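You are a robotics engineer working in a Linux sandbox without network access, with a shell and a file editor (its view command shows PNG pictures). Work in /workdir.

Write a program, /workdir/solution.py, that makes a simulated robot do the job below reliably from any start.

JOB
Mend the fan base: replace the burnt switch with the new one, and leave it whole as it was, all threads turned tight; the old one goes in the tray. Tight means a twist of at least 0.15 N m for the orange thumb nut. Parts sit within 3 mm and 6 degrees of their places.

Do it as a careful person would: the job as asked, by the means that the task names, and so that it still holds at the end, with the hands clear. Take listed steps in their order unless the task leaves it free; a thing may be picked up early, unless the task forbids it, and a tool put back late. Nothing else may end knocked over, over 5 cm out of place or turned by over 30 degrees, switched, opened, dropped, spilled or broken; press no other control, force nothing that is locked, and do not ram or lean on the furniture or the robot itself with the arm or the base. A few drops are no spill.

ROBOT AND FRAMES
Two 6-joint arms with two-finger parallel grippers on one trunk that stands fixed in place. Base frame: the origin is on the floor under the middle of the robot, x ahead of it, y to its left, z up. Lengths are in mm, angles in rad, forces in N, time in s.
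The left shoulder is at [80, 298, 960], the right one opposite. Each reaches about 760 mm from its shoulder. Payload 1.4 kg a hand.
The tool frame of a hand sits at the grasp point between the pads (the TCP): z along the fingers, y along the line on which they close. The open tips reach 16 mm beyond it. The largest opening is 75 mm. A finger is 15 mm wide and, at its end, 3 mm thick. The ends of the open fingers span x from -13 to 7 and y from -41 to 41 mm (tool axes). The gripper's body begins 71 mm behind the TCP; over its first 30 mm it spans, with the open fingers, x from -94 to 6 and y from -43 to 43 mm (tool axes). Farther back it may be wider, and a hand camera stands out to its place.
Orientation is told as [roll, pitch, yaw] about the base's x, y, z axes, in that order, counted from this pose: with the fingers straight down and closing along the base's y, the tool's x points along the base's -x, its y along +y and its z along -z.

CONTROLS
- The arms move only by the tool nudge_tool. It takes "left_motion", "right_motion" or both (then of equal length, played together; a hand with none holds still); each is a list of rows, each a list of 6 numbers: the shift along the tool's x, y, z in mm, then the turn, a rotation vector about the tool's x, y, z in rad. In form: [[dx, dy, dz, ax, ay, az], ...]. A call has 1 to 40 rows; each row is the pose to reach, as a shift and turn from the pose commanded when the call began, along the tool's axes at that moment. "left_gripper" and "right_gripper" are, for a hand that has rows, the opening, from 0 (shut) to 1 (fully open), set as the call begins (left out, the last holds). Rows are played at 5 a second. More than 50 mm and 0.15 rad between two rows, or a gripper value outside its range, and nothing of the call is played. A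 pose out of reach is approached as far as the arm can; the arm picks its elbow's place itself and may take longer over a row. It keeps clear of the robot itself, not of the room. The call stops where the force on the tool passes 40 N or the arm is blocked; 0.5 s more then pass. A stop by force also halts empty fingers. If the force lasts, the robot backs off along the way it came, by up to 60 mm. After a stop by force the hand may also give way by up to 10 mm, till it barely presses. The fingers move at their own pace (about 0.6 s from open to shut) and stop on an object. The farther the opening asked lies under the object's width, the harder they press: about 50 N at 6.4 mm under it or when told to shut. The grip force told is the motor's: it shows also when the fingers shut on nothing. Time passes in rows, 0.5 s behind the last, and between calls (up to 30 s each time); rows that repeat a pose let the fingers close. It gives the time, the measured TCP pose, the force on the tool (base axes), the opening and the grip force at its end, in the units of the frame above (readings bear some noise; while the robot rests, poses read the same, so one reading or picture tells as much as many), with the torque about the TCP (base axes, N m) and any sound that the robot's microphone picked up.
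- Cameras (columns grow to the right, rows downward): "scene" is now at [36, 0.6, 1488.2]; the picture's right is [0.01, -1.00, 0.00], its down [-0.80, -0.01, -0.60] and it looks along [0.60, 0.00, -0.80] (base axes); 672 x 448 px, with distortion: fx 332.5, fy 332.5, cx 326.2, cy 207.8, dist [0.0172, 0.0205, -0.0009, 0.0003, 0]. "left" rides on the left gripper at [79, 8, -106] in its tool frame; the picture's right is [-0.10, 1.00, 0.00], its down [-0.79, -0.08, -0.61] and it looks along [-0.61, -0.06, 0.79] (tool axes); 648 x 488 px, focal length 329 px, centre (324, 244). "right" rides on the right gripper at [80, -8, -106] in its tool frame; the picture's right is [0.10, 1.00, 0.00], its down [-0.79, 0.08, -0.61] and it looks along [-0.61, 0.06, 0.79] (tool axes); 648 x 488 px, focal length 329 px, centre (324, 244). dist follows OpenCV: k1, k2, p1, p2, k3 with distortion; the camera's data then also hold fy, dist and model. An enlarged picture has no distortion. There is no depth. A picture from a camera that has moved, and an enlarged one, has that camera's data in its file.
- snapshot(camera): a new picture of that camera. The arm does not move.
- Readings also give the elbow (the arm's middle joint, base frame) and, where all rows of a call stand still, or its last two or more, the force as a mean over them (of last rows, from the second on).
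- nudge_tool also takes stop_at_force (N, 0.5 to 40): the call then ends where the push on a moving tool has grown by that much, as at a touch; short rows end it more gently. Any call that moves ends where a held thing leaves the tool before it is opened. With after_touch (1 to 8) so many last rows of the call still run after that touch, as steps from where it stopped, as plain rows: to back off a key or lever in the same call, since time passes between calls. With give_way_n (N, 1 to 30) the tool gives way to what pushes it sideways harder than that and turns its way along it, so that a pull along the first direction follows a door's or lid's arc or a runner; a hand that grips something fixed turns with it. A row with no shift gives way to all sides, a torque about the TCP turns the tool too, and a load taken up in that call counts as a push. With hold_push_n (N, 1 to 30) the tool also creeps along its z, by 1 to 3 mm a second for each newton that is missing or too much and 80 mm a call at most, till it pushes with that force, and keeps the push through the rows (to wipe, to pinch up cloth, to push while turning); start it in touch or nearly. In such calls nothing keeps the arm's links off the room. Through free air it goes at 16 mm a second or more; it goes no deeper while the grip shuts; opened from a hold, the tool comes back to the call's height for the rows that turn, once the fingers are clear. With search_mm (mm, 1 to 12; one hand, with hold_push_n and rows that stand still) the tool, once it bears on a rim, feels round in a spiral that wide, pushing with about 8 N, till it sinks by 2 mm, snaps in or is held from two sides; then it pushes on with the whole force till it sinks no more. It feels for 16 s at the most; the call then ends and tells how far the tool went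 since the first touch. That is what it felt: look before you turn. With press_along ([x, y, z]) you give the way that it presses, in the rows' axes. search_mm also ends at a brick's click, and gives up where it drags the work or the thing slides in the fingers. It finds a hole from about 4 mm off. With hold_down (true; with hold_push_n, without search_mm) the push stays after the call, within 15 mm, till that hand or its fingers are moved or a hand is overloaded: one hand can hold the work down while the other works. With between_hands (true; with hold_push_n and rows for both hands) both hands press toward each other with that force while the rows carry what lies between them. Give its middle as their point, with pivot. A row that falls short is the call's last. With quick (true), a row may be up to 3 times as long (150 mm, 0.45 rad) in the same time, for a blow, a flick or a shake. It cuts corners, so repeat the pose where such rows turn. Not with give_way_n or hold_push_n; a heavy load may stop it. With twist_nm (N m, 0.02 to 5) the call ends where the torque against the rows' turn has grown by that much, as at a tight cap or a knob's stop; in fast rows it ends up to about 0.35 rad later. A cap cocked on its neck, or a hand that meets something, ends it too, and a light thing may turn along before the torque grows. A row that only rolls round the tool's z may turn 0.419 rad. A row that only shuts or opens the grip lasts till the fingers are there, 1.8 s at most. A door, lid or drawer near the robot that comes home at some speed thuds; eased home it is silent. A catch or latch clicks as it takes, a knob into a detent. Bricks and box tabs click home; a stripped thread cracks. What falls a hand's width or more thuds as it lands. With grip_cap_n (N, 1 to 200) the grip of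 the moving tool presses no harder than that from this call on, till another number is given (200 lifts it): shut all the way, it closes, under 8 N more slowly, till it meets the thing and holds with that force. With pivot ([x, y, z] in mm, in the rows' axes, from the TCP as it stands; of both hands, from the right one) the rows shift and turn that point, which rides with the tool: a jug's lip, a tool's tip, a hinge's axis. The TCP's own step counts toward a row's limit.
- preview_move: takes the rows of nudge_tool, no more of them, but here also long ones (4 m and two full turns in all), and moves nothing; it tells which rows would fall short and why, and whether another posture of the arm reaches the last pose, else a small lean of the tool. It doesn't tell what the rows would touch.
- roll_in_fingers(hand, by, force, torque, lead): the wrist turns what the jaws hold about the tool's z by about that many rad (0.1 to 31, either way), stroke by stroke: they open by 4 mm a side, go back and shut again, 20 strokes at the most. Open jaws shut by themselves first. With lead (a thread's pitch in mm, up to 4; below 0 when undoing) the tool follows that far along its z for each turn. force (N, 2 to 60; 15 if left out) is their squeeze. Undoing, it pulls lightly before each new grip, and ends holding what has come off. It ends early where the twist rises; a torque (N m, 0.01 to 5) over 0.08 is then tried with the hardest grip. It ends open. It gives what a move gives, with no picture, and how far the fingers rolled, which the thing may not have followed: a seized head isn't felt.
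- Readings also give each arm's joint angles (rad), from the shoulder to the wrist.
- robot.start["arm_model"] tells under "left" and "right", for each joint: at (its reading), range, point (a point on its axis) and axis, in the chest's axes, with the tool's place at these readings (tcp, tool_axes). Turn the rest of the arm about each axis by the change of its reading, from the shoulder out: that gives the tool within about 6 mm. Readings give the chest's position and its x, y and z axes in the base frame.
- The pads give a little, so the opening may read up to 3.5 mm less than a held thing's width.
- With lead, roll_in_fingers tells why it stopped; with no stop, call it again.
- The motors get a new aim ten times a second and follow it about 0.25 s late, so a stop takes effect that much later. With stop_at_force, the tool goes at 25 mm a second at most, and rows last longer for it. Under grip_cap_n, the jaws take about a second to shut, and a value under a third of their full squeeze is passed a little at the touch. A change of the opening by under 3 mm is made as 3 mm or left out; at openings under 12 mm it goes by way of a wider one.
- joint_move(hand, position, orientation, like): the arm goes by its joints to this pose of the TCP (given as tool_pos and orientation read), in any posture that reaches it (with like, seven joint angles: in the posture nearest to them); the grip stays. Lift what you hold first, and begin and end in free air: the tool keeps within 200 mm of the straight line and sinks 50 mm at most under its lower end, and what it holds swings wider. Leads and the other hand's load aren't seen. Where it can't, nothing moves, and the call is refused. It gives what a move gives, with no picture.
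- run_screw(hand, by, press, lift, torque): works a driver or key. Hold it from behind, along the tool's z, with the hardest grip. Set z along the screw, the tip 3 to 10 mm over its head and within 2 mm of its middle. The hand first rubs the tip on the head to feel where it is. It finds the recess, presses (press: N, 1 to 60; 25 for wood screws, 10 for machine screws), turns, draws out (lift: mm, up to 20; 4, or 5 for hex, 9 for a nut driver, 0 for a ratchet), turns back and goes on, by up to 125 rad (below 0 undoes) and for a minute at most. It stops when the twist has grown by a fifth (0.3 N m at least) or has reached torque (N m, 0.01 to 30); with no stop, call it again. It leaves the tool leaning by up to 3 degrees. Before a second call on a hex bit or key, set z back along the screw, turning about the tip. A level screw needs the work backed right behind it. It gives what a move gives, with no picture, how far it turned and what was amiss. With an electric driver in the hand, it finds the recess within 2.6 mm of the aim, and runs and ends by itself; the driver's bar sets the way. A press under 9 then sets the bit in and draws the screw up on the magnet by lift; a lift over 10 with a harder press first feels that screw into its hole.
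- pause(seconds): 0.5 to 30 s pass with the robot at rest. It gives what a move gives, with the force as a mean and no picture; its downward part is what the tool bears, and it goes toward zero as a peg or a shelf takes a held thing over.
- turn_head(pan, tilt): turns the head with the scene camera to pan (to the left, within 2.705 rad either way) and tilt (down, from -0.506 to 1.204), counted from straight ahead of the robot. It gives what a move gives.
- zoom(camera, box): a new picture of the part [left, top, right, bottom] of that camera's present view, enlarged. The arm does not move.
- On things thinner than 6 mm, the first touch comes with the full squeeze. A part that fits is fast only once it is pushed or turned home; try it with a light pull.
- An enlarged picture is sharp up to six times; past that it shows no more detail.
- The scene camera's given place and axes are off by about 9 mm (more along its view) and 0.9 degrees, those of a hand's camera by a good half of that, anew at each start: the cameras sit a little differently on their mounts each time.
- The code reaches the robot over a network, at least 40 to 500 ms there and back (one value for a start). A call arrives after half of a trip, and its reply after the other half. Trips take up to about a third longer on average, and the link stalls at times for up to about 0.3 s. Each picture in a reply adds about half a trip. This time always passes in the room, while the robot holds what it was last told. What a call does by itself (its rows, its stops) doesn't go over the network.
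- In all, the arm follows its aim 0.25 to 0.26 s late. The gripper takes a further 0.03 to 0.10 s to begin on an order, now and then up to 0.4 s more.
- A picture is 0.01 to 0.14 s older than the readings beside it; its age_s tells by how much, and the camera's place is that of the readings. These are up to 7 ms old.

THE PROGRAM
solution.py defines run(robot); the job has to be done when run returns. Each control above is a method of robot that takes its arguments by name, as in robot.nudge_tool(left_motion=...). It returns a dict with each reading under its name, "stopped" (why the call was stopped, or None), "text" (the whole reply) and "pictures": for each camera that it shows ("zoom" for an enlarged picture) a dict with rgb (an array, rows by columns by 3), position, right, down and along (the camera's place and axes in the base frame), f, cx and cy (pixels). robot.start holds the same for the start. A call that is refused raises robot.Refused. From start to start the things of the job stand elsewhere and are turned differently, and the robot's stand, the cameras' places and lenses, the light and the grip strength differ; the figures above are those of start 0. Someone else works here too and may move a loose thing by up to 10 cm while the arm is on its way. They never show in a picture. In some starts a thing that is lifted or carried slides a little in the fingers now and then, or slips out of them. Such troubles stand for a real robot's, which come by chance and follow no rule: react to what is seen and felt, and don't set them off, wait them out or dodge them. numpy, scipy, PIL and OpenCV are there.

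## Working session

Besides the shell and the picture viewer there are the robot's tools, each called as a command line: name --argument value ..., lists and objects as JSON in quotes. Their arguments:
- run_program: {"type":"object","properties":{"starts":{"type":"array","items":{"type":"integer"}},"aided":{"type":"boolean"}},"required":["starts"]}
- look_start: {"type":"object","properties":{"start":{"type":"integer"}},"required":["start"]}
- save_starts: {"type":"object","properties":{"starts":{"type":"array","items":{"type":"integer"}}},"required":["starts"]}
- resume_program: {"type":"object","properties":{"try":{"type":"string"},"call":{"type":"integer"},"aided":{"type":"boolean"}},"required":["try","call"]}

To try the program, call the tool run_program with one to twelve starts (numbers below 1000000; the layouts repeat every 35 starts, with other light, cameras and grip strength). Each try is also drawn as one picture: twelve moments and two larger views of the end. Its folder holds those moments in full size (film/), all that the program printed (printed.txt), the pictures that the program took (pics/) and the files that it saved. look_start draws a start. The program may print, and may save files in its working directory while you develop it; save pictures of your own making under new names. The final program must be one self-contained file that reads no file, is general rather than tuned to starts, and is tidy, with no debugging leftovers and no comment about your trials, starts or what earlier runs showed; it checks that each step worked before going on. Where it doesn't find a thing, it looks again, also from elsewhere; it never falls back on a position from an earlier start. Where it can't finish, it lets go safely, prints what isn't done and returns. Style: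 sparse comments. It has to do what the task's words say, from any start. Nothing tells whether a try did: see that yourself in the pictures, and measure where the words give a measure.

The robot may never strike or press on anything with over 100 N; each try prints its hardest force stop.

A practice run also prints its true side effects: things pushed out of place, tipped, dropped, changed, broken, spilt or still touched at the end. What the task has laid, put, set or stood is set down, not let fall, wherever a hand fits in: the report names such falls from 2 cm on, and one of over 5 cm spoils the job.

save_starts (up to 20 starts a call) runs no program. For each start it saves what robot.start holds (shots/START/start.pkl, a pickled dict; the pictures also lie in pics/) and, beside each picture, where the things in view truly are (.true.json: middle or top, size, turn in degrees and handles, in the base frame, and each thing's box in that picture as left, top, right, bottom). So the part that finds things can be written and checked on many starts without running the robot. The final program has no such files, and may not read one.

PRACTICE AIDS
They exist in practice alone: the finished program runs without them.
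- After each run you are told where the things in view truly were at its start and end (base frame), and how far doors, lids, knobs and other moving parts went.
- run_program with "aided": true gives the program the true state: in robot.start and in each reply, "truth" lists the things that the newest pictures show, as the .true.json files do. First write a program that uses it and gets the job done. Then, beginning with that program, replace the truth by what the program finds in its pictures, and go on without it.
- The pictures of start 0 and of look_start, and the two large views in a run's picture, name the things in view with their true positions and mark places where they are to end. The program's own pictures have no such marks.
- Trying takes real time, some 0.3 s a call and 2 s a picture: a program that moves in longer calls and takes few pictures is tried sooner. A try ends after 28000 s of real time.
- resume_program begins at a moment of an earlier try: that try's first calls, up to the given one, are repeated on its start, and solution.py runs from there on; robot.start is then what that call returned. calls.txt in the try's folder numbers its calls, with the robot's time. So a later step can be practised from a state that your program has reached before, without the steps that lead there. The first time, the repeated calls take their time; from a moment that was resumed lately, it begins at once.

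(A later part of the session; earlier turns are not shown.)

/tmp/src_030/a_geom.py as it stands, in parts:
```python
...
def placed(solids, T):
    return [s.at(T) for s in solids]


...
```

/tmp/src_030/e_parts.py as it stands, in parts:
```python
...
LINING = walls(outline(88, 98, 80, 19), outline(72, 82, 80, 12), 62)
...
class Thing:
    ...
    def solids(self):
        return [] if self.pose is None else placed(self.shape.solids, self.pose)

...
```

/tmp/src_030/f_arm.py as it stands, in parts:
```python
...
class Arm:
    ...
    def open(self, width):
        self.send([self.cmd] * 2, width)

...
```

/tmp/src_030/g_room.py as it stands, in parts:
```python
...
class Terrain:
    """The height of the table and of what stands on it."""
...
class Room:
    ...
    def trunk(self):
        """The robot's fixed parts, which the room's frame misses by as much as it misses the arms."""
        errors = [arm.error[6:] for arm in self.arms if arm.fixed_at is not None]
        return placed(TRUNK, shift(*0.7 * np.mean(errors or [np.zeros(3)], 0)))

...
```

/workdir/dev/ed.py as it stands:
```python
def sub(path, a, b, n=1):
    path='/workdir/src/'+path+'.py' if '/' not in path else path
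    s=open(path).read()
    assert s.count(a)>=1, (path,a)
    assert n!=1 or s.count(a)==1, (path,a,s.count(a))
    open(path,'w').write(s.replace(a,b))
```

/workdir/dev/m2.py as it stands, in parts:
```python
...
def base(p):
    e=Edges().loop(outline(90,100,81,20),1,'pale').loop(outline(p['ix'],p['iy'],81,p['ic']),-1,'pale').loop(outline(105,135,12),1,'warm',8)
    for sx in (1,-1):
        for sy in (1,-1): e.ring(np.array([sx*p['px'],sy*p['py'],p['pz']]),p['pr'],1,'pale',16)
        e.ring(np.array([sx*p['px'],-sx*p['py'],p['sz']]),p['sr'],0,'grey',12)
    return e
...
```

run_program --starts '[37,50,59,40,35,58,61,57,42,41]' --aided true

```text
start 37: the program ran to its end; ended at 0 s after 0 calls; force stops 0; side effects: none; picture: runs/030_start37/film.png
truly, at the start (base frame, mm): black base cover middle [480.0, 150.0, 838.0], turned -90.0 degrees; new switch middle [346.0, -177.0, 748.0], turned -168.0 degrees; orange thumb nut middle [424.0, 218.0, 828.0], turned -90.0 degrees; orange thumb nut middle [536.0, 82.0, 828.0], turned -90.0 degrees; scrap top [506.0, -118.0, 744.0], turned -169.0 degrees; switch block middle [370.0, -90.0, 745.0], turned -90.0 degrees; tray middle [506.0, -118.0, 754.0], turned -169.0 degrees
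truly, at the end (base frame, mm): black base cover middle [480.0, 150.0, 838.0], turned -90.0 degrees; new switch middle [346.0, -177.0, 748.0], turned -168.0 degrees; orange thumb nut middle [424.0, 218.0, 828.0], turned -90.0 degrees; orange thumb nut middle [536.0, 82.0, 828.0], turned -90.0 degrees; scrap top [506.0, -118.0, 744.0], turned -169.0 degrees; switch block middle [370.0, -90.0, 745.0], turned -90.0 degrees; tray middle [506.0, -118.0, 754.0], turned -169.0 degrees
failed 0 0 TypeError("'NoneType' object is not subscriptable") []

start 50: the program ran to its end; ended at 0 s after 0 calls; force stops 0; side effects: none; picture: runs/030_start50/film.png
truly, at the start (base frame, mm): black base cover middle [380.0, 100.0, 838.0], turned -90.0 degrees; new switch middle [211.0, 95.0, 748.0], turned 142.0 degrees; orange thumb nut middle [324.0, 168.0, 828.0], turned -90.0 degrees; orange thumb nut middle [436.0, 32.0, 828.0], turned -90.0 degrees; scrap top [362.0, -181.0, 744.0], turned 84.0 degrees; switch block middle [270.0, -140.0, 745.0], turned -90.0 degrees; tray middle [362.0, -181.0, 754.0], turned 84.0 degrees; leaflet middle [685.0, 21.0, 873.0], turned -99.0 degrees
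truly, at the end (base frame, mm): black base cover middle [380.0, 100.0, 838.0], turned -90.0 degrees; new switch middle [211.0, 95.0, 748.0], turned 142.0 degrees; orange thumb nut middle [324.0, 168.0, 828.0], turned -90.0 degrees; orange thumb nut middle [436.0, 32.0, 828.0], turned -90.0 degrees; scrap top [362.0, -181.0, 744.0], turned 84.0 degrees; switch block middle [270.0, -140.0, 745.0], turned -90.0 degrees; tray middle [362.0, -181.0, 754.0], turned 84.0 degrees; leaflet middle [685.0, 21.0, 873.0], turned -99.0 degrees
failed 0 0 TypeError("'NoneType' object is not subscriptable") []

start 59: the program ran to its end; ended at 0 s after 0 calls; force stops 0; side effects: none; picture: runs/030_start59/film.png
truly, at the start (base frame, mm): black base cover middle [380.0, 150.0, 838.0], turned -90.0 degrees; new switch middle [229.0, 36.0, 748.0], turned 1.0 degrees; orange thumb nut middle [324.0, 218.0, 828.0], turned -90.0 degrees; orange thumb nut middle [436.0, 82.0, 828.0], turned -90.0 degrees; scrap top [410.0, -92.0, 744.0], turned 102.0 degrees; tray middle [410.0, -92.0, 754.0], turned 102.0 degrees; switch block middle [270.0, -90.0, 745.0], turned -90.0 degrees; leaflet middle [639.0, 250.0, 873.0], turned -99.0 degrees
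truly, at the end (base frame, mm): black base cover middle [380.0, 150.0, 838.0], turned -90.0 degrees; new switch middle [229.0, 36.0, 748.0], turned 1.0 degrees; orange thumb nut middle [324.0, 218.0, 828.0], turned -90.0 degrees; orange thumb nut middle [436.0, 82.0, 828.0], turned -90.0 degrees; scrap top [410.0, -92.0, 744.0], turned 102.0 degrees; tray middle [410.0, -92.0, 754.0], turned 102.0 degrees; switch block middle [270.0, -90.0, 745.0], turned -90.0 degrees; leaflet middle [639.0, 250.0, 873.0], turned -99.0 degrees
failed 0 0 TypeError("'NoneType' object is not subscriptable") []

start 40: the program ran to its end; ended at 0 s after 0 calls; force stops 0; side effects: none; picture: runs/030_start40/film.png
truly, at the start (base frame, mm): black base cover middle [410.0, -127.0, 838.0], turned -135.0 degrees; new switch middle [193.0, -272.0, 748.0], turned -147.0 degrees; orange thumb nut middle [419.0, -40.0, 828.0], turned -135.0 degrees; orange thumb nut middle [402.0, -215.0, 828.0], turned -135.0 degrees; scrap top [258.0, -323.0, 744.0], turned -128.0 degrees; tray middle [258.0, -323.0, 754.0], turned -128.0 degrees; switch block middle [163.0, -219.0, 745.0], turned -135.0 degrees; leaflet middle [589.0, -303.0, 873.0], turned -128.0 degrees
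truly, at the end (base frame, mm): black base cover middle [410.0, -127.0, 838.0], turned -135.0 degrees; new switch middle [193.0, -272.0, 748.0], turned -147.0 degrees; orange thumb nut middle [419.0, -40.0, 828.0], turned -135.0 degrees; orange thumb nut middle [402.0, -215.0, 828.0], turned -135.0 degrees; scrap top [258.0, -323.0, 744.0], turned -128.0 degrees; tray middle [258.0, -323.0, 754.0], turned -128.0 degrees; switch block middle [163.0, -219.0, 745.0], turned -135.0 degrees; leaflet middle [589.0, -303.0, 873.0], turned -128.0 degrees
failed 0 0 TypeError("'NoneType' object is not subscriptable") []

start 35: the program ran to its end; ended at 0 s after 0 calls; force stops 0; side effects: none; picture: runs/030_start35/film.png
truly, at the start (base frame, mm): black base cover middle [530.0, 150.0, 838.0], turned -90.0 degrees; new switch middle [526.0, -195.0, 748.0], turned 176.0 degrees; orange thumb nut middle [474.0, 218.0, 828.0], turned -90.0 degrees; orange thumb nut middle [586.0, 82.0, 828.0], turned -90.0 degrees; scrap top [550.0, -104.0, 744.0], turned -175.0 degrees; switch block middle [420.0, -90.0, 745.0], turned -90.0 degrees; tray middle [550.0, -104.0, 754.0], turned -175.0 degrees
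truly, at the end (base frame, mm): black base cover middle [530.0, 150.0, 838.0], turned -90.0 degrees; new switch middle [526.0, -195.0, 748.0], turned 176.0 degrees; orange thumb nut middle [474.0, 218.0, 828.0], turned -90.0 degrees; orange thumb nut middle [586.0, 82.0, 828.0], turned -90.0 degrees; scrap top [550.0, -104.0, 744.0], turned -175.0 degrees; switch block middle [420.0, -90.0, 745.0], turned -90.0 degrees; tray middle [550.0, -104.0, 754.0], turned -175.0 degrees
failed 0 0 TypeError("'NoneType' object is not subscriptable") []

start 58: the program ran to its end; ended at 0 s after 0 calls; force stops 0; side effects: none; picture: runs/030_start58/film.png
truly, at the start (base frame, mm): black base cover middle [445.0, -163.0, 838.0], turned -135.0 degrees; new switch middle [211.0, -136.0, 748.0], turned 171.0 degrees; orange thumb nut middle [454.0, -75.0, 828.0], turned -135.0 degrees; orange thumb nut middle [437.0, -250.0, 828.0], turned -135.0 degrees; scrap top [276.0, -335.0, 744.0], turned 4.0 degrees; tray middle [276.0, -335.0, 754.0], turned 4.0 degrees; switch block middle [198.0, -255.0, 745.0], turned -135.0 degrees; leaflet middle [665.0, -372.0, 873.0], turned -145.0 degrees
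truly, at the end (base frame, mm): black base cover middle [445.0, -163.0, 838.0], turned -135.0 degrees; new switch middle [211.0, -136.0, 748.0], turned 171.0 degrees; orange thumb nut middle [454.0, -75.0, 828.0], turned -135.0 degrees; orange thumb nut middle [437.0, -250.0, 828.0], turned -135.0 degrees; scrap top [276.0, -335.0, 744.0], turned 4.0 degrees; tray middle [276.0, -335.0, 754.0], turned 4.0 degrees; switch block middle [198.0, -255.0, 745.0], turned -135.0 degrees; leaflet middle [665.0, -372.0, 873.0], turned -145.0 degrees
failed 0 0 TypeError("'NoneType' object is not subscriptable") []

start 61: the program ran to its end; ended at 0 s after 0 calls; force stops 0; side effects: none; picture: runs/030_start61/film.png
truly, at the start (base frame, mm): black base cover middle [410.0, -127.0, 838.0], turned -135.0 degrees; new switch middle [242.0, -56.0, 748.0], turned -172.0 degrees; orange thumb nut middle [419.0, -40.0, 828.0], turned -135.0 degrees; orange thumb nut middle [402.0, -215.0, 828.0], turned -135.0 degrees; scrap top [262.0, -403.0, 744.0], turned -135.0 degrees; tray middle [262.0, -403.0, 754.0], turned -135.0 degrees; switch block middle [163.0, -219.0, 745.0], turned -135.0 degrees; leaflet middle [577.0, -375.0, 873.0], turned -141.0 degrees
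truly, at the end (base frame, mm): black base cover middle [410.0, -127.0, 838.0], turned -135.0 degrees; new switch middle [242.0, -56.0, 748.0], turned -172.0 degrees; orange thumb nut middle [419.0, -40.0, 828.0], turned -135.0 degrees; orange thumb nut middle [402.0, -215.0, 828.0], turned -135.0 degrees; scrap top [262.0, -403.0, 744.0], turned -135.0 degrees; tray middle [262.0, -403.0, 754.0], turned -135.0 degrees; switch block middle [163.0, -219.0, 745.0], turned -135.0 degrees; leaflet middle [577.0, -375.0, 873.0], turned -141.0 degrees
failed 0 0 TypeError("'NoneType' object is not subscriptable") []

start 57: the program ran to its end; ended at 0 s after 0 calls; force stops 0; side effects: none; picture: runs/030_start57/film.png
truly, at the start (base frame, mm): black base cover middle [430.0, 100.0, 838.0], turned -90.0 degrees; new switch middle [282.0, 53.0, 748.0], turned 133.0 degrees; orange thumb nut middle [374.0, 168.0, 828.0], turned -90.0 degrees; orange thumb nut middle [486.0, 32.0, 828.0], turned -90.0 degrees; scrap top [461.0, -146.0, 744.0], turned 162.0 degrees; switch block middle [320.0, -140.0, 745.0], turned -90.0 degrees; tray middle [461.0, -146.0, 754.0], turned 162.0 degrees
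truly, at the end (base frame, mm): black base cover middle [430.0, 100.0, 838.0], turned -90.0 degrees; new switch middle [282.0, 53.0, 748.0], turned 133.0 degrees; orange thumb nut middle [374.0, 168.0, 828.0], turned -90.0 degrees; orange thumb nut middle [486.0, 32.0, 828.0], turned -90.0 degrees; scrap top [461.0, -146.0, 744.0], turned 162.0 degrees; switch block middle [320.0, -140.0, 745.0], turned -90.0 degrees; tray middle [461.0, -146.0, 754.0], turned 162.0 degrees
failed 0 0 TypeError("'NoneType' object is not subscriptable") []

start 42: the program ran to its end; ended at 0 s after 0 calls; force stops 0; side effects: none; picture: runs/030_start42/film.png
truly, at the start (base frame, mm): black base cover middle [480.0, 150.0, 838.0], turned -90.0 degrees; new switch middle [597.0, 115.0, 748.0], turned 90.0 degrees; orange thumb nut middle [424.0, 218.0, 828.0], turned -90.0 degrees; orange thumb nut middle [536.0, 82.0, 828.0], turned -90.0 degrees; scrap top [477.0, -85.0, 744.0], turned -106.0 degrees; switch block middle [370.0, -90.0, 745.0], turned -90.0 degrees; tray middle [477.0, -85.0, 754.0], turned -106.0 degrees
truly, at the end (base frame, mm): black base cover middle [480.0, 150.0, 838.0], turned -90.0 degrees; new switch middle [597.0, 115.0, 748.0], turned 90.0 degrees; orange thumb nut middle [424.0, 218.0, 828.0], turned -90.0 degrees; orange thumb nut middle [536.0, 82.0, 828.0], turned -90.0 degrees; scrap top [477.0, -85.0, 744.0], turned -106.0 degrees; switch block middle [370.0, -90.0, 745.0], turned -90.0 degrees; tray middle [477.0, -85.0, 754.0], turned -106.0 degrees
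failed 0 0 TypeError("'NoneType' object is not subscriptable") []

start 41: the program ran to its end; ended at 0 s after 0 calls; force stops 0; side effects: none; picture: runs/030_start41/film.png
truly, at the start (base frame, mm): black base cover middle [530.0, 150.0, 838.0], turned -90.0 degrees; new switch middle [444.0, 3.0, 753.0], turned 110.0 degrees; orange thumb nut middle [474.0, 218.0, 828.0], turned -90.0 degrees; orange thumb nut middle [586.0, 82.0, 828.0], turned -90.0 degrees; scrap top [559.0, -83.0, 744.0], turned -94.0 degrees; switch block middle [420.0, -90.0, 745.0], turned -90.0 degrees; tray middle [559.0, -83.0, 754.0], turned -94.0 degrees
truly, at the end (base frame, mm): black base cover middle [530.0, 150.0, 838.0], turned -90.0 degrees; new switch middle [444.0, 3.0, 753.0], turned 110.0 degrees; orange thumb nut middle [474.0, 218.0, 828.0], turned -90.0 degrees; orange thumb nut middle [586.0, 82.0, 828.0], turned -90.0 degrees; scrap top [559.0, -83.0, 744.0], turned -94.0 degrees; switch block middle [420.0, -90.0, 745.0], turned -90.0 degrees; tray middle [559.0, -83.0, 754.0], turned -94.0 degrees
failed 0 0 TypeError("'NoneType' object is not subscriptable") []
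```

```bash
cd /workdir; cat runs/030_start37/log.txt | tail -30; cat src/g_room.py
```

```text
  File "solution.py", line 2470, in run
    J.insist(*step,tries=TRIES)
    ~~~~~~~~^^^^^^^^^^^^^^^^^^^
  File "solution.py", line 2073, in insist
    if step(*things):
       ~~~~^^^^^^^^^
  File "solution.py", line 2304, in get_ready
    self.rest(arm)
    ~~~~~~~~~^^^^^
  File "solution.py", line 1822, in rest
    self.travel(arm, arm.pose_at(Q_REST))
    ~~~~~~~~~~~^^^^^^^^^^^^^^^^^^^^^^^^^^
  File "solution.py", line 1816, in travel
    path = route(arm, self.room.terrain(), goal, skin)
                      ~~~~~~~~~~~~~~~~~^^
  File "solution.py", line 1246, in terrain
    return Terrain(self.table, self.solids(but) + self.trunk() + placed(LINING, self.base.pose))
                                                                 ~~~~~~^^^^^^^^^^^^^^^^^^^^^^^^
  File "solution.py", line 223, in placed
    return [s.at(T) for s in solids]
            ~~~~^^^
  File "solution.py", line 172, in at
    return Solid(apply(T, self.corners), self.planes @ inv(T))
                 ~~~~~^^^^^^^^^^^^^^^^^
  File "solution.py", line 87, in apply
    return np.asarray(P, float) @ T[:3, :3].T + T[:3, 3]
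                                  ~^^^^^^^^
TypeError: 'NoneType' object is not subscriptable

cpu 0.9250873199999999


# ---------------------------------------------------------------- what is where

CELL = 2.
MAP_X, MAP_Y = np.arange(60, 860, CELL), np.arange(-820, 820, CELL)


def cells(P):
    """The map's cells under some points."""
    i, j = np.round((P[..., 0] - MAP_X[0]) / CELL).astype(int), np.round((P[..., 1] - MAP_Y[0]) / CELL).astype(int)
    return np.clip(i, 0, len(MAP_X) - 1), np.clip(j, 0, len(MAP_Y) - 1)


def footprint(solids):
    mask = np.zeros((len(MAP_X), len(MAP_Y)), np.uint8)
    for s in solids:
        cv2.fillConvexPoly(mask, cv2.convexHull(np.column_stack(cells(s.corners)[::-1]).astype(np.int32)), 1)
    return mask > 0


def blobs(mask, least=4):
    """The middles and areas of a mask's patches, the largest first."""
    _, _, stats, middles = cv2.connectedComponentsWithStats(mask.astype(np.uint8))
    return sorted([(m, s[4]) for m, s in zip(middles[1:], stats[1:]) if s[4] >= least], key=lambda b: -b[1])


def patches(mask, least, thinnest=4):
    """The separate parts of a mask on the map that have at least that area."""
    labels, _ = ndimage.label(ndimage.binary_opening(mask, iterations=thinnest) if thinnest else mask)
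    return [labels == k for k in np.flatnonzero(np.bincount(labels.ravel()) * CELL ** 2 >= least) if k]


def slab(P, height):
    """An upright solid over level points."""
    corners = cv2.approxPolyDP(cv2.convexHull(P[:, :2].astype(np.float32)), 2, True)[:, 0]
    return Solid([(x, y, P[0, 2] + z) for x, y in corners for z in (0, height)])


class Terrain:
    """The height of the table and of what stands on it."""

    def __init__(self, table, solids):
        self.widened = {}
        self.heights = np.full((len(MAP_X), len(MAP_Y)), table, np.float32)
        for s in solids:
            i, j = np.nonzero(footprint([s]))
            roof = s.planes[s.planes[:, 2] > 0.1]
            z = (-(np.c_[MAP_X[i], MAP_Y[j]] @ roof[:, :2].T + roof[:, 3]) / roof[:, 2]).min(1)
            self.heights[i, j] = np.maximum(self.heights[i, j], np.minimum(z, s.corners[:, 2].max()))

    def above(self, P, margin):
        """How high points are over all that is within the margin sideways."""
        if margin not in self.widened:
            disc = cv2.getStructuringElement(cv2.MORPH_ELLIPSE, (2 * round(margin / CELL) + 1,) * 2)
            self.widened[margin] = cv2.dilate(self.heights, disc)
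        return P[..., 2] - self.widened[margin][cells(P)]

    def gaps(self, poses, skin, margin):
        """The same for the lowest point of a skin, at each of many poses."""
        chunks = np.array_split(poses, 1 + len(poses) * len(skin) // 500000)
        return np.concatenate([self.above(skin @ T[:, :3, :3].transpose(0, 2, 1) + T[:, None, :3, 3], margin).min(1) for T in chunks])


class Room:
    """Keeps track of the things, by the head's camera and the hands'."""

    def __init__(self, robot):
        self.robot = robot
        self.arms = [Arm(robot, hand) for hand in SIDE]
        self.head = np.eye(4)
        self.frame = None
        self.table = shoulder('left')[2]
        self.bare = self.top = np.zeros((len(MAP_X), len(MAP_Y)), bool)
        self.base, self.tray = Thing('fan base', housing_shape()), Thing('tray', tray_shape())
        self.leaflet = Thing('leaflet', leaflet_shape())
        self.clutter = []
        self.nuts = [Nut('near thumb nut'), Nut('far thumb nut')]
        self.cover, self.battery = make_cover(), make_battery()
        self.burnt = make_switch('burnt switch', switch_shape('dark', 'dark', 'dark'), 'dark')
        self.new = make_switch('new switch', switch_shape('blue', 'grey', 'red'), 'blue')
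        self.new.seated, self.new.lost = False, True

    @property
    def parts(self):
        return self.nuts + [self.cover, self.battery, self.burnt, self.new]

    def standing(self, but=()):
        """The things whose places are known and that no hand holds."""
        loose = [p for p in self.parts if p.arm is None and not p.lost]
        return [t for t in [self.base, self.tray, self.leaflet] + self.clutter + loose if t not in but]

    def solids(self, but=()):
        return [s for thing in self.standing(but) for s in thing.solids]

    def trunk(self):
        """The robot's fixed parts, which the room's frame misses by as much as it misses the arms."""
        errors = [arm.error[6:] for arm in self.arms if arm.fixed_at is not None]
        return placed(TRUNK, shift(*0.7 * np.mean(errors or [np.zeros(3)], 0)))

    def terrain(self, but=()):
        return Terrain(self.table, self.solids(but) + self.trunk() + placed(LINING, self.base.pose))

    def blockers(self, thing=None):
        """What may hide a thing."""
        held = [s for p in self.parts if p.arm and p is not thing for s in placed(p.shape.solids, p.arm.pose @ p.in_hand)]
        return self.solids([thing]) + held

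    def robot_solids(self):
        return TRUNK[:1] + TRUNK[2:] + [s for arm in self.arms for s in arm_solids(arm.hand, arm.pose)]

    def support(self, eye, ray, height, solids):
        """The first point on a ray that is no higher than height over the table or anything on it."""
        reach = min([s.entry(eye, ray[None], height)[0] for s in solids] + [(self.table + height - eye[2]) / min(ray[2], -1e-3)])
        return eye + reach * ray

    # ------------------------------------------------------------ the head's camera

    def scene(self, around=None, margin=20):
        if around is None:
            view = self.frame = View(self.robot.snapshot(camera='scene')['pictures']['scene'])
        else:
            view = View(self.robot.zoom(camera='scene', box=self.frame.box(around, margin))['pictures']['zoom'], self.frame)
        view.cam = view.told @ self.head
        return view

    def face(self, point):
        eye = self.frame.cam[:3, 3]
        down = np.arctan2(eye[2] - point[2], np.hypot(*point[:2]) - np.hypot(*eye[:2]))
        self.robot.turn_head(pan=float(np.arctan2(point[1], point[0])), tilt=float(np.clip(down - 0.1, 0.5, 1.1)))
        return self.scene()

    def set_base(self, T):
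        self.base.pose, self.table = T, T[2, 3]
        for nut, (x, y) in zip(self.nuts, STUDS):
            nut.home = T @ shift(x, y, 80)
        self.cover.home = T @ shift(z=80)
        self.battery.home = T @ shift(z=63)
        self.burnt.home = self.new.home = T @ SOCKET
        for part in self.parts:
            if part.seated:
                part.pose = part.home

    def base_in(self, view, sigmas):
        """The base's fit in a picture of the head's camera, which may be off by the sigmas."""
        T, back = inv(view.cam) @ self.base.pose, inv(view.cam)
        spread = spread_about(inv(T), sigmas) + np.diag(np.square([2, 2, 2, 1e-3, 1e-3, sigmas[3]]))
        return track(view, self.base.shape, T, spread, placed(self.blockers(self.base) + self.robot_solids(), back))

    def spot_base(self, view):
        """Looks for the base by its two thumb nuts."""
        best = (60, None)
        orange = [uv for uv, _ in blobs(view.tint('orange') > 0, 12)[:6]]
        across = np.subtract(STUDS[1], STUDS[0])
        for first, second in itertools.permutations(orange, 2):
            eye = view.cam[:3, 3]
            a, b = view.on_plane([first, second], eye[2] - 1) - eye
            depth = np.linalg.norm(across) / np.linalg.norm(b - a)
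            yaw = np.arctan2(*(b - a)[1::-1]) - np.arctan2(across[1], across[0])
            T = pose(rz(yaw), eye + depth * (a + b) / 2 - 88 * UP)
            if 400 < depth < 900 and T[:2, 0] @ T[:2, 3] > 0:
                self.set_base(T)
                fit = self.base_in(view, [3, 3, 12, .012, .012, .012])
                if fit.share > 0.45 and fit.count > best[0]:
                    best = (fit.count, levelled(view.cam @ fit.T))
        if best[1] is not None:
            self.set_base(best[1])
        return best[1] is not None

    def find_base(self):
        for pan in (None, 0., 0.6, -0.6, 1.2, -1.2):
            if pan is not None:
                self.robot.turn_head(pan=pan, tilt=0.9)
            if not self.spot_base(self.scene()) or not self.spot_base(self.face(self.base.pose[:3, 3])):
                continue
            view = self.scene(apply(self.base.pose, self.base.shape.corners))
            fit = self.base_in(view, [4, 4, 8, .012, .012, .012])
            if fit.share > 0.45:
                view.cam = pose(swing((view.cam @ fit.T)[:3, 2], UP) @ view.cam[:3, :3], view.cam[:3, 3])
                self.head = inv(view.told) @ view.cam
                self.set_base(levelled(view.cam @ fit.T))
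                return
        raise Trouble('the fan base is not to be seen')

    def obstacles(self, view, thing):
        """What may hide a thing from a view, in its camera's frame."""
        shelf = [self.trunk()[0].at(shift(6, 0, 3))]
        return placed(self.blockers(thing) + (shelf if view.hand else self.robot_solids()), inv(view.cam))

    def search_table(self, view, thing, tries, blur):
        """Finds a thing that stands upright near one of the poses, by its rim."""
        back, others = inv(view.cam), self.obstacles(view, thing)
        scores = score_poses(view, thing.shape.rim.thinned(60), back @ tries, blur)
        best, least = (0.5, None), 60 if view.hand else 20
        for _ in range(4):
            T = tries[scores.argmax()]
            fit = track(view, thing.shape, back @ T, np.diag(np.square([5, 5, 2.5, .01, .01, .04])), others)
            if fit.count > least and fit.share > best[0]:
                best = (fit.share, levelled(view.cam @ fit.T))
            scores[np.linalg.norm(tries[:, :2, 3] - T[:2, 3], axis=1) < 15] = 0
        trace('search', thing, *best, view)  # DEV
        if best[1] is not None:
            thing.pose = raised(best[1], tries[0, 2, 3] - best[1][2, 3])
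        return best[1] is not None

    def find_moved(self, view, thing):
        """Finds a large thing on the table round the place where it was."""
        height, turns = self.table - thing.shape.corners[:, 2].min(), heading(thing.pose) + np.arange(-18, 18) * 5 * DEG
        around = shift(*thing.pose[:2, 3], height) @ grid_moves(span(130, 5), span(130, 5), turns=turns)
        room_left = ndimage.distance_transform_edt(self.top & ~footprint(self.base.solids)) * CELL
        tries = around[room_left[cells(around[:, :3, 3])] > 30]
        return len(tries) > 0 and self.search_table(view, thing, tries, round(max(1.5, 2.5 * view.f / gap(view.cam, thing.pose)[0]), 1))

    def find_tray(self, view):
        for uv, _ in blobs(view.tint('red') > 0, 100)[:3]:
            at = view.on_plane(uv, self.table + 15) - 15 * UP
            tries = shift(*at) @ grid_moves(span(48, 4), span(48, 4), turns=np.arange(0, np.pi, 5 * DEG))
            if np.linalg.norm(at[:2]) < 900 and self.search_table(view, self.tray, tries, 1.5):
                return True
        return False

    def find_leaflet(self, view):
        tries = self.base.pose @ grid_moves(np.arange(180, 420, 7), span(240, 7), turns=span(0.45, 0.03))
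        if not self.search_table(view, self.leaflet, tries, 1.5):
            self.leaflet.pose = None
            self.add_clutter(block(60, 350, 0, 265, (230, 0)).at(self.base.pose))

    def add_clutter(self, solid):
        self.clutter.append(Thing('obstacle', Shape([(solid, None)], 9), np.eye(4)))

    def map_table(self, view):
        """Marks where the bare table is seen, and takes other patches on it for low obstacles."""
        P = np.dstack(np.meshgrid(MAP_X, MAP_Y, [self.table], indexing='ij')).reshape(len(MAP_X), -1, 3)
        uv = view.pixel(P).astype(np.float32)
        hidden = view.mask(self.solids([self.new]) + self.robot_solids(), 2).astype(np.uint8)
        seen = view.inside(uv) & (cv2.remap(hidden, uv, None, cv2.INTER_NEAREST) == 0)
        r, g, b = (cv2.remap(np.ascontiguousarray(c), uv, None, cv2.INTER_LINEAR) for c in view.channels)
        around = seen & (np.linalg.norm(P - self.base.pose[:3, 3], axis=2) < 260)
        warm, green, light = (x - np.median(x[around]) for x in (ratio(r, b), ratio(g, r), np.log(g + 5)))
        bare = seen & (np.abs(warm) < 0.07) & (np.abs(green) < 0.05) & (np.abs(light) < 0.65)
        bare = np.any([patch for patch in patches(bare, 800) if (around & patch).sum() > 200], 0)
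        self.top = footprint([slab(P[bare], 1)])
        self.bare = ndimage.binary_fill_holes(bare)
        for hole in patches(self.bare & ~bare, 2200, 0):
            self.bare &= ~hole
        wood = seen & (warm > 0.14) & (light > -0.8) & (green < 0) & ndimage.binary_dilation(self.top, iterations=4)
        for patch in patches(wood, 400, 2):
            if patch.sum() * CELL ** 2 < 12000:
                self.add_clutter(slab(view.on_plane(view.pixel(P[patch]), self.table + 5) - 5 * UP, 11.5))
        for patch in patches(seen & (green > 0.1) & ~self.top, 8000):
            self.add_clutter(slab(P[patch], 100))

    def survey(self):
        self.find_base()
        self.clutter = []
        view = self.scene()
        self.find_leaflet(view)
        if not self.find_tray(view):
            sides = (self.face(apply(self.base.pose, [0, y, 0])) for y in (-400, 400))
            if not any(self.find_tray(side) for side in sides):
                raise Trouble('the tray is not to be seen')
            view = self.face(self.base.middle)
        self.map_table(view)

    # ------------------------------------------------------------ loose parts

    def hints(self, view, part):
        """Points where a part may lie, by patches of its colour that nothing known accounts for."""
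        others = self.solids([part])
        alike = [s for t in self.standing([part]) for s, c in zip(t.solids, t.shape.colours) if c == part.colour or t is self.leaflet]
        robot = self.robot_solids() if not view.hand else TRUNK[:1] + placed(view.hand, view.cam)
        mask = (view.tint(part.colour) > 0) & ~view.mask(alike + robot, 1 if part.colour != 'dark' else 3)
        uv = np.dstack(np.meshgrid(np.arange(view.w), np.arange(view.h)))
        mask &= (self.top | footprint(others))[cells(view.on_plane(uv, self.table + 10))] | view.mask(self.base.solids)
        if part.colour == 'dark':
            mask = ndimage.binary_opening(mask, iterations=1 if part.small else 2)
        found = []
        for middle, area in blobs(mask)[:40]:
            at = self.support(view.cam[:3, 3], view.cam[:3, :3] @ view.rays(middle), 8 if part.small else 15, others)
            size = area * (apply(inv(view.cam), at)[2] / view.f / part.shape.radius) ** 2
            if 0.08 < size < 6:
                away = 0 if part.pose is None else np.linalg.norm((at - part.middle)[:2])
                found.append((abs(np.log(size / 1.3)) + away / 100, at))
        return [at for _, at in sorted(found, key=lambda pair: pair[0])]

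    def unseen(self, view, part):
        """Points, apart from each other, where a part may lie hidden from the head's camera; the likeliest first."""
        P = np.dstack(np.meshgrid(MAP_X[::10], MAP_Y[::10], [0.], indexing='ij')).reshape(-1, 3)
        P[:, 2] = -self.terrain([part]).above(P, 0) + 10
        P = P[self.top[cells(P)] & (P[:, 2] < self.table + 50)]
        back = inv(view.cam)
        P = P[~view.shows(apply(back, P), placed(self.solids([part]) + self.robot_solids(), back))]
        last = self.base.middle if part.pose is None else part.middle
        points = []
        for at in P[np.argsort(np.linalg.norm((P - last)[:, :2], axis=1))]:
            if len(points) < 12 and all(np.linalg.norm(at - other) > 90 for other in points):
                points.append(at)
        return points

    def recognise(self, view, part, at):
        """The pose of a part that lies about at a point, whichever way up; None if it is not there."""
        back, shape, others = inv(view.cam), part.shape, self.obstacles(view, part)
        sigmas = [1.5, 1.5, 5, .15, .15, .12] if part.small else [5, 5, 20, .12, .12, .08]
        found = []
        for _ in range(2):
            for attitudes in part.attitudes:
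                tries = [back @ pose(R, at - R @ shape.middle) for R in attitudes]
                for T in likely_poses(view, shape, tries, others, 2 if part.small else 4):
                    middle = apply(T, shape.middle)
                    fit = track(view, shape, T, spread_about(inv(T) @ pose(swing(UP, unit(middle)), middle), sigmas), others)
                    found.append((likeness(view, shape, fit.T, others), fit))
            like, fit = max(found, key=lambda pair: pair[0] + 0.9 * pair[1].share)
            at = apply(view.cam @ fit.T, shape.middle)
            if fit.share > 0.75 or like < 0.15:
                break
        sure = fit.count > (20 if part.small else 60) and fit.share > (0.5 if part in self.nuts or not part.small else 0.4)
        if not sure or like < (0.25 if part.colour == 'dark' else 0.45 if fit.share < 0.7 else 0.2):
            trace('recognise', part, view, 0, None, like, fit.share)  # DEV
            return None
        T = view.cam @ part.right_way(view, fit.T, others)
        trace('recognise', part, view, 0, T, like, fit.share)  # DEV
        return T if part.pose is None else part.nearest_twin(T, part.pose)

    def borne(self, part, T, eye):
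        """A pose seen from a point, moved along the line of sight to the table or a nut's stud if that is near."""
        middle, level = apply(T, part.shape.middle), self.lying(part, T, slack=12)
        ray = unit(middle - eye)
        if level is not None:
            along = (apply(level, part.shape.middle) - middle)[2] / ray[2]
        else:
            off = (part.home[:3, 3] - middle)[:2]
            along = off @ ray[:2] / (ray[:2] @ ray[:2] + 0.03) * (part in self.nuts and np.linalg.norm(off) < 9)
        return shift(*np.clip(along, -15, 15) * ray) @ T

    def note_seat(self, part):
        """Notes whether a part is in its seat, or a nut on its stud, by where it was seen."""
        if part in self.nuts:
            off = part.middle - apply(part.home, part.shape.middle)
            part.seated = np.linalg.norm(off[:2]) < 4.5 and -4 < off[2] < 11 and abs(part.pose[2, 2]) > np.cos(25 * DEG)
            part.turns = np.clip(off[2] / PITCH, 0, THREAD)
        else:
            off = untwist(inv(part.home) @ part.nearest_twin(part.pose, part.home))
            # The housing's rim makes a seated cover look larger, and so nearer.
            high = 5 if part is self.cover else 2.5
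            part.seated = np.linalg.norm(off[:2]) < 2.5 and abs(off[2]) < high and np.linalg.norm(off[3:]) < 4 * DEG
        if part.seated:
            part.pose = part.home

    def out_of_the_way(self, part):
        taken = self.base.solids + [s for other in self.parts if other is not part for s in other.reserved]
        return not (footprint(part.solids) & footprint(taken)).any()

    def in_tray(self, part):
        """Whether a part lies in the tray."""
        return part.arm is None and not part.lost and (np.abs(apply(inv(self.tray.pose), part.middle)) < (52, 38, 26)).all()

    def lying(self, part, T, within=10 * DEG, slack=9.):
        """The pose at rest on the table that is close to T, if there is one."""
        middle = apply(T, part.shape.middle)
        for rest in part.rests:
            own = -rest[2, :3]
            if part.twins > 2 and abs(own[2]) < 0.5:
                own = -unit(T[2, :3] * [1, 1, 1e-6])
            down, height = T[:3, :3] @ own, apply(rest, part.shape.middle)[2]
            if -down[2] > np.cos(within) and abs(middle[2] - self.table - height) < slack:
                R = swing(down, -UP) @ T[:3, :3]
                return pose(R, np.r_[middle[:2], self.table + height] - R @ part.shape.middle)
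        return None
```

```bash
cd /workdir; python - <<'E'
exec(open('/workdir/dev/ed.py').read())
sub('g_room',"""        return Terrain(self.table, self.solids(but) + self.trunk() + placed(LINING, self.base.pose))
""","""        lining = [] if self.base.pose is None else placed(LINING, self.base.pose)
        return Terrain(self.table, self.solids(but) + self.trunk() + lining)
""")
E
grep -n "def solids" -A6 src/e_parts.py; cat dev/mk.sh; cat src/j_job.py
```

```text
74:    def solids(self):
75-        return [] if self.pose is None else placed(self.shape.solids, self.pose)
76-
77-    @property
78-    def middle(self):
79-        return apply(self.pose, self.shape.middle)
80-
#!/bin/sh
# usage: mk.sh [resume pickle] ; env LAST, TRIES
cd /workdir
cat src/*.py dev/devlog.py > solution.py
echo "RESUME='$1'; LAST=${LAST:-99}; TRIES=${TRIES:-6}" >> solution.py
cat dev/main.py >> solution.py


# ---------------------------------------------------------------- the job

TIGHT = 0.42  # as read; the joints' friction makes up about 0.1 N m of it
LIGHT_GRIP, HARD_GRIP = 25, 45


class Repair(Hands):
    """Takes the base apart, swaps the switches and puts it together again."""

    def insist(self, step, *things, tries=8):
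        """Repeats a step until it reports that it is done."""
        troubles = []
        for _ in range(3 * tries):
            try:
                if step(*things):
                    return
            except (Trouble, self.room.robot.Refused) as trouble:
                troubles.append(trouble)
                trace('trouble', trouble)  # DEV
                self.recover()
                if len(troubles) == tries:
                    break
        raise Trouble(troubles[-1] if troubles else 'it did not come right')

    def carry(self, part, goal_for):
        """Gets a part into a hand, and gives the place to leave it at if that is its goal; else leaves it on the way."""
        plan = Plan(self.room, part, goal_for(self.room, part))
        if part.arm is None and not self.take(part, *plan.grip()):
            return None
        target, last = plan.place()
        trace('place', part.name, target, last)  # DEV
        if last:
            return target
        self.put_down(part, target)
        return None

    def find(self, part):
        if part.lost:
            self.search(part)

    def set_aside(self, part):
        self.find(part)
        if part.arm is None and self.room.lying(part, part.pose) is not None and self.room.out_of_the_way(part):
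            part.reserved = []
            return True
        target = self.carry(part, parking)
        if target is not None:
            self.put_down(part, target)
        return False

    def discard(self, part):
        self.find(part)
        if not self.room.in_tray(part):
            target = self.carry(part, tray_floor)
            if target is not None:
                self.put_down(part, target, in_tray=True)
        return self.room.in_tray(part)

    # ------------------------------------------------------------ seating

    def align(self, part, home, height, near):
        """Brings a held part to that height over its seat."""
        arm = part.arm
        for k in range(3):
            arm.aim = raised(home, height) @ inv(part.in_hand)
            arm.settle(arm.aim, 0.75 * near)
            self.observe(part)
            arm.aim = raised(home, height) @ inv(part.in_hand)
            miss = arm.miss(arm.aim)
            if np.linalg.norm(miss[:2]) < near and abs(miss[2]) < 3 and np.linalg.norm(miss[3:]) < (1 + near / 2) * DEG:
                return

    def lower(self, part, home, aside):
        """Lowers a part through the narrow places over its seat; gives whether it got through."""
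        arm, nut, mouth = part.arm, part in self.room.nuts, part.mouths[-1]
        self.align(part, home @ shift(*aside), part.mouths[0] + 4, 1.2)
        arm.heard = ''
        arm.aim = arm.sink(arm.aim, part.mouths[0] + 18, 4 if nut else 5)
        if nut or (part is self.room.cover and (arm.pose @ part.in_hand - home)[2, 3] > mouth / 2):
            arm.feel_in()
            self.measure(part)
        off = (arm.pose @ part.in_hand - home)[:3, 3]
        trace('enter', part.name, arm.pose @ part.in_hand, off[2])  # DEV
        return off[2] < mouth - 1 and np.linalg.norm(off[:2]) < 3 if nut else off[2] < mouth / 2

    def enter(self, part, home):
        """Brings a held part into its seat. One that does not go in is set down, to be gripped anew."""
        arm = part.arm
        self.travel(arm, raised(home, part.lift) @ inv(part.in_hand))
        self.observe(part)
        for aside in [(0, 0), (0, 0), (1.5, 0), (-1.5, 0), (0, 1.5), (0, -1.5)]:
            if self.lower(part, home, aside):
                return
            arm.follow([raised(arm.pose, part.mouths[0] - part.mouths[-1] + 9)], step=4)
        arm.shunned.append(arm.aim)
        arm.follow([raised(home, part.lift) @ inv(part.in_hand)], rest=1, step=8)
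        self.set_aside(part)
        raise Trouble(f'the {part.name} does not go into its seat')

    def put_back(self, part):
        self.find(part)
        home = self.carry(part, in_seat)
        if home is None:
            return False
        arm = part.arm
        self.enter(part, home)
        if 'snap' not in arm.heard:
            arm.sink(arm.aim, 26, part.push)
        fast, arm.heard = part is not self.room.new or 'snap' in arm.heard, ''
        self.let_go(part)
        return self.check_seat(arm, part, home) and fast

    def check_seat(self, arm, part, expected):
        part.pose = expected
        self.confirm(arm, part, 2)
        trace('seat', part.name, part.seated, part.turns)  # DEV
        return part.seated

    # ------------------------------------------------------------ thumb nuts

    def at_nut(self, nut, tools, more=0.):
        return raised(tools, PITCH * np.clip(nut.turns, 0, THREAD) + more)

    def come_to(self, nut, arm, stroke):
        """Brings the open hand down round a nut on its stud."""
        self.use(arm)
        self.travel(arm, raised(stroke[-1], 24), nut.opening(nut.widths[0]))
        self.orient(arm)
        arm.follow(raised(stroke[::-1], 24), rest=1, turn=0.15)
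        if not self.orient(arm):
            raise Trouble('the base is not to be seen')
        arm.aim = self.at_nut(nut, stroke[0])
        arm.settle(arm.aim, 1.2, 18)
        # Should the turning be broken off, the nut has to be looked at anew.
        nut.lost = True

    def turn(self, nut, arm, stroke, force, **stop):
        """Grips a nut and turns it; gives the part of the stroke that was made before the twist rose."""
        if arm.follow(self.at_nut(nut, stroke), 0, wait=1, turn=0.15, grip_cap_n=force, **stop):
            stroke = stroke[:np.clip(np.argmin([gap(T, arm.pose)[1] for T in stroke]) + 1, 2, len(stroke) - 1)]
        nut.turns += sweep(stroke)
        self.check_grip(arm, nut, nut.widths[0])
        return stroke

    def swing_back(self, nut, arm, stroke):
        begin = self.at_nut(nut, stroke[0])
        arm.follow([*self.at_nut(nut, stroke[::-1], 3), begin], nut.opening(nut.widths[0]), wait=1, turn=0.15)
        miss = np.linalg.norm(arm.miss(begin)[:3])
        if miss > 10:
            raise Trouble(f'the fingers caught on something by the {nut.name}')
        arm.steer(begin, [0.6, 0.6, 0.6, 0, 0, 0])
        if miss > 2.5:
            arm.settle(begin, 1.5)

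    def lift_off(self, nut, arm, stroke):
        """Pulls lightly at the nut at the end of a stroke, and keeps it if it comes off."""
        held = self.between_pads(arm, nut, arm.pose @ inv(stroke[-1]) @ turned(nut.home, 2 * np.pi * sweep(stroke)))
        if not arm.pull(7):
            return False
        self.hold(arm, nut, held, nut.widths[0])
        arm.shut(nut.squeeze)
        arm.follow([raised(stroke[-1], nut.lift)], rest=1, step=8)
        self.measure(nut)
        return True

    def undo(self, nut):
        arm, stroke = stroke_for(self.room, nut)
        self.come_to(nut, arm, stroke)
        while nut.turns < 2 * THREAD:
            self.turn(nut, arm, stroke, LIGHT_GRIP if nut.turns > 0.6 else HARD_GRIP)
            if nut.turns > THREAD - 0.3 and self.lift_off(nut, arm, stroke):
                return
            self.swing_back(nut, arm, stroke)
        raise Trouble(f'the {nut.name} does not come off')

    def take_off(self, nut):
        self.find(nut)
        if nut.seated:
            self.undo(nut)
        return self.set_aside(nut)

    def start_thread(self, nut):
        """Sets a nut on its stud and gives it a first turn under a light push."""
        home = self.carry(nut, on_stud)
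        if home is None:
            return
        arm = nut.arm
        self.enter(nut, home)
        pressed = arm.sink(raised(arm.pose, 2), 14, nut.push)
        stroke = about(nut, np.arange(22) * -8 * DEG)
        costs = ease(arm, self.room.terrain(), stroke @ home @ inv(nut.in_hand), nut.opening(nut.width), 18)
        stroke = stroke[:max(7, np.r_[costs > 4, True].argmax())] @ pressed
        arm.follow(stroke, turn=0.15)
        trace('started', arm.pose @ nut.in_hand)  # DEV
        self.let_go(nut)
        if self.check_seat(arm, nut, raised(nut.home, THREAD * PITCH)):
            nut.turns = THREAD + sweep(stroke)

    def tighten(self, nut, arm, stroke):
        """Turns on slowly with a hard grip; gives whether the nut got tight."""
        arm.shut(HARD_GRIP)
        self.check_grip(arm, nut, nut.widths[0])
        stroke = about(nut, np.arange(min(20, int(-sweep(stroke) * 120))) * -3 * DEG) @ stroke[0]
        for k, T in enumerate(stroke[1:], 2):
            arm.follow([self.at_nut(nut, T)])
            if arm.torque[2] > TIGHT:
                arm.follow([self.at_nut(nut, stroke[k - 2])], nut.opening(nut.widths[0]), wait=1)
                return True
        nut.turns += sweep(stroke)
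        self.swing_back(nut, arm, stroke)
        return False

    def put_on(self, nut):
        self.find(nut)
        if not nut.seated:
            self.start_thread(nut)
            return False
        arm, stroke = stroke_for(self.room, nut)
        stroke, proof = stroke[::-1], nut.turns - 1
        self.come_to(nut, arm, stroke)
        while nut.turns > -2.5:
            made = self.turn(nut, arm, stroke, LIGHT_GRIP, twist_nm=0.15)
            if nut.turns < proof:
                proof = -np.inf
                if self.lift_off(nut, arm, made):
                    raise Trouble(f'the {nut.name} has not caught its thread')
            self.swing_back(nut, arm, made)
            if len(made) < len(stroke) and self.tighten(nut, arm, stroke):
                trace('tight', nut.turns)  # DEV
                arm.follow([raised(arm.pose, 22)], rest=1, step=8)
                if self.check_seat(arm, nut, nut.home) and nut.turns < 2.5:
                    return True
                if nut.seated:
                    self.undo(nut)
                raise Trouble(f'the {nut.name} binds before it is down')
        raise Trouble(f'the {nut.name} does not get tight')

    # ------------------------------------------------------------ all of it

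    def get_ready(self):
        room = self.room
        for arm in room.arms:
            if arm.frame is None:
                arm.calibrate(View(room.robot.start['pictures'][arm.hand]))
        for arm in sorted(room.arms, key=lambda arm: arm.pose[2, 3]):
            self.rest(arm)
        if not room.top.any():
            room.survey()
        self.search(room.new)
        for part in (room.cover, room.battery):
            goal = parking(room, part)
            plan = Plan(room, part, goal, room.parts)
            costs = (plan.costs(part.home[None], True) + plan.costs(goal.poses)).min((1, 2)) + goal.costs
            part.reserved = placed(part.shape.solids, goal.poses[costs.argmin()])
        return True

    def withdraw(self):
        """Sets down what a hand still holds, and takes the hands away."""
        for part in self.room.parts:
            if part.arm:
                self.set_aside(part)
                return False
        for arm in self.room.arms:
            self.rest(arm)
        return True

    def steps(self):
        room = self.room
        return [('find the parts', self.get_ready),
                *[(f'take off the {nut.name}', self.take_off, nut) for nut in room.nuts],
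                ('take off the cover', self.set_aside, room.cover),
                ('take out the battery', self.set_aside, room.battery),
                ('put the burnt switch in the tray', self.discard, room.burnt),
                ('fit the new switch', self.put_back, room.new),
                ('put the battery back', self.put_back, room.battery),
                ('put the cover back', self.put_back, room.cover),
                *[(f'screw on the {nut.name}', self.put_on, nut) for nut in room.nuts]]


def run(robot):
    repair = Repair(Room(robot))
    steps = repair.steps()
    for k, (_, *step) in enumerate(steps):
        try:
            repair.insist(*step)
        except Trouble as trouble:
            print(f'Stopped: {trouble}. Not done: {"; ".join(left[0] for left in steps[k:])}.')
            break
    else:
        print('The switch is replaced and the base is whole again.')
    try:
        repair.insist(repair.withdraw, tries=3)
    except Trouble as trouble:
        print(f'The hands are not clear: {trouble}.')
```

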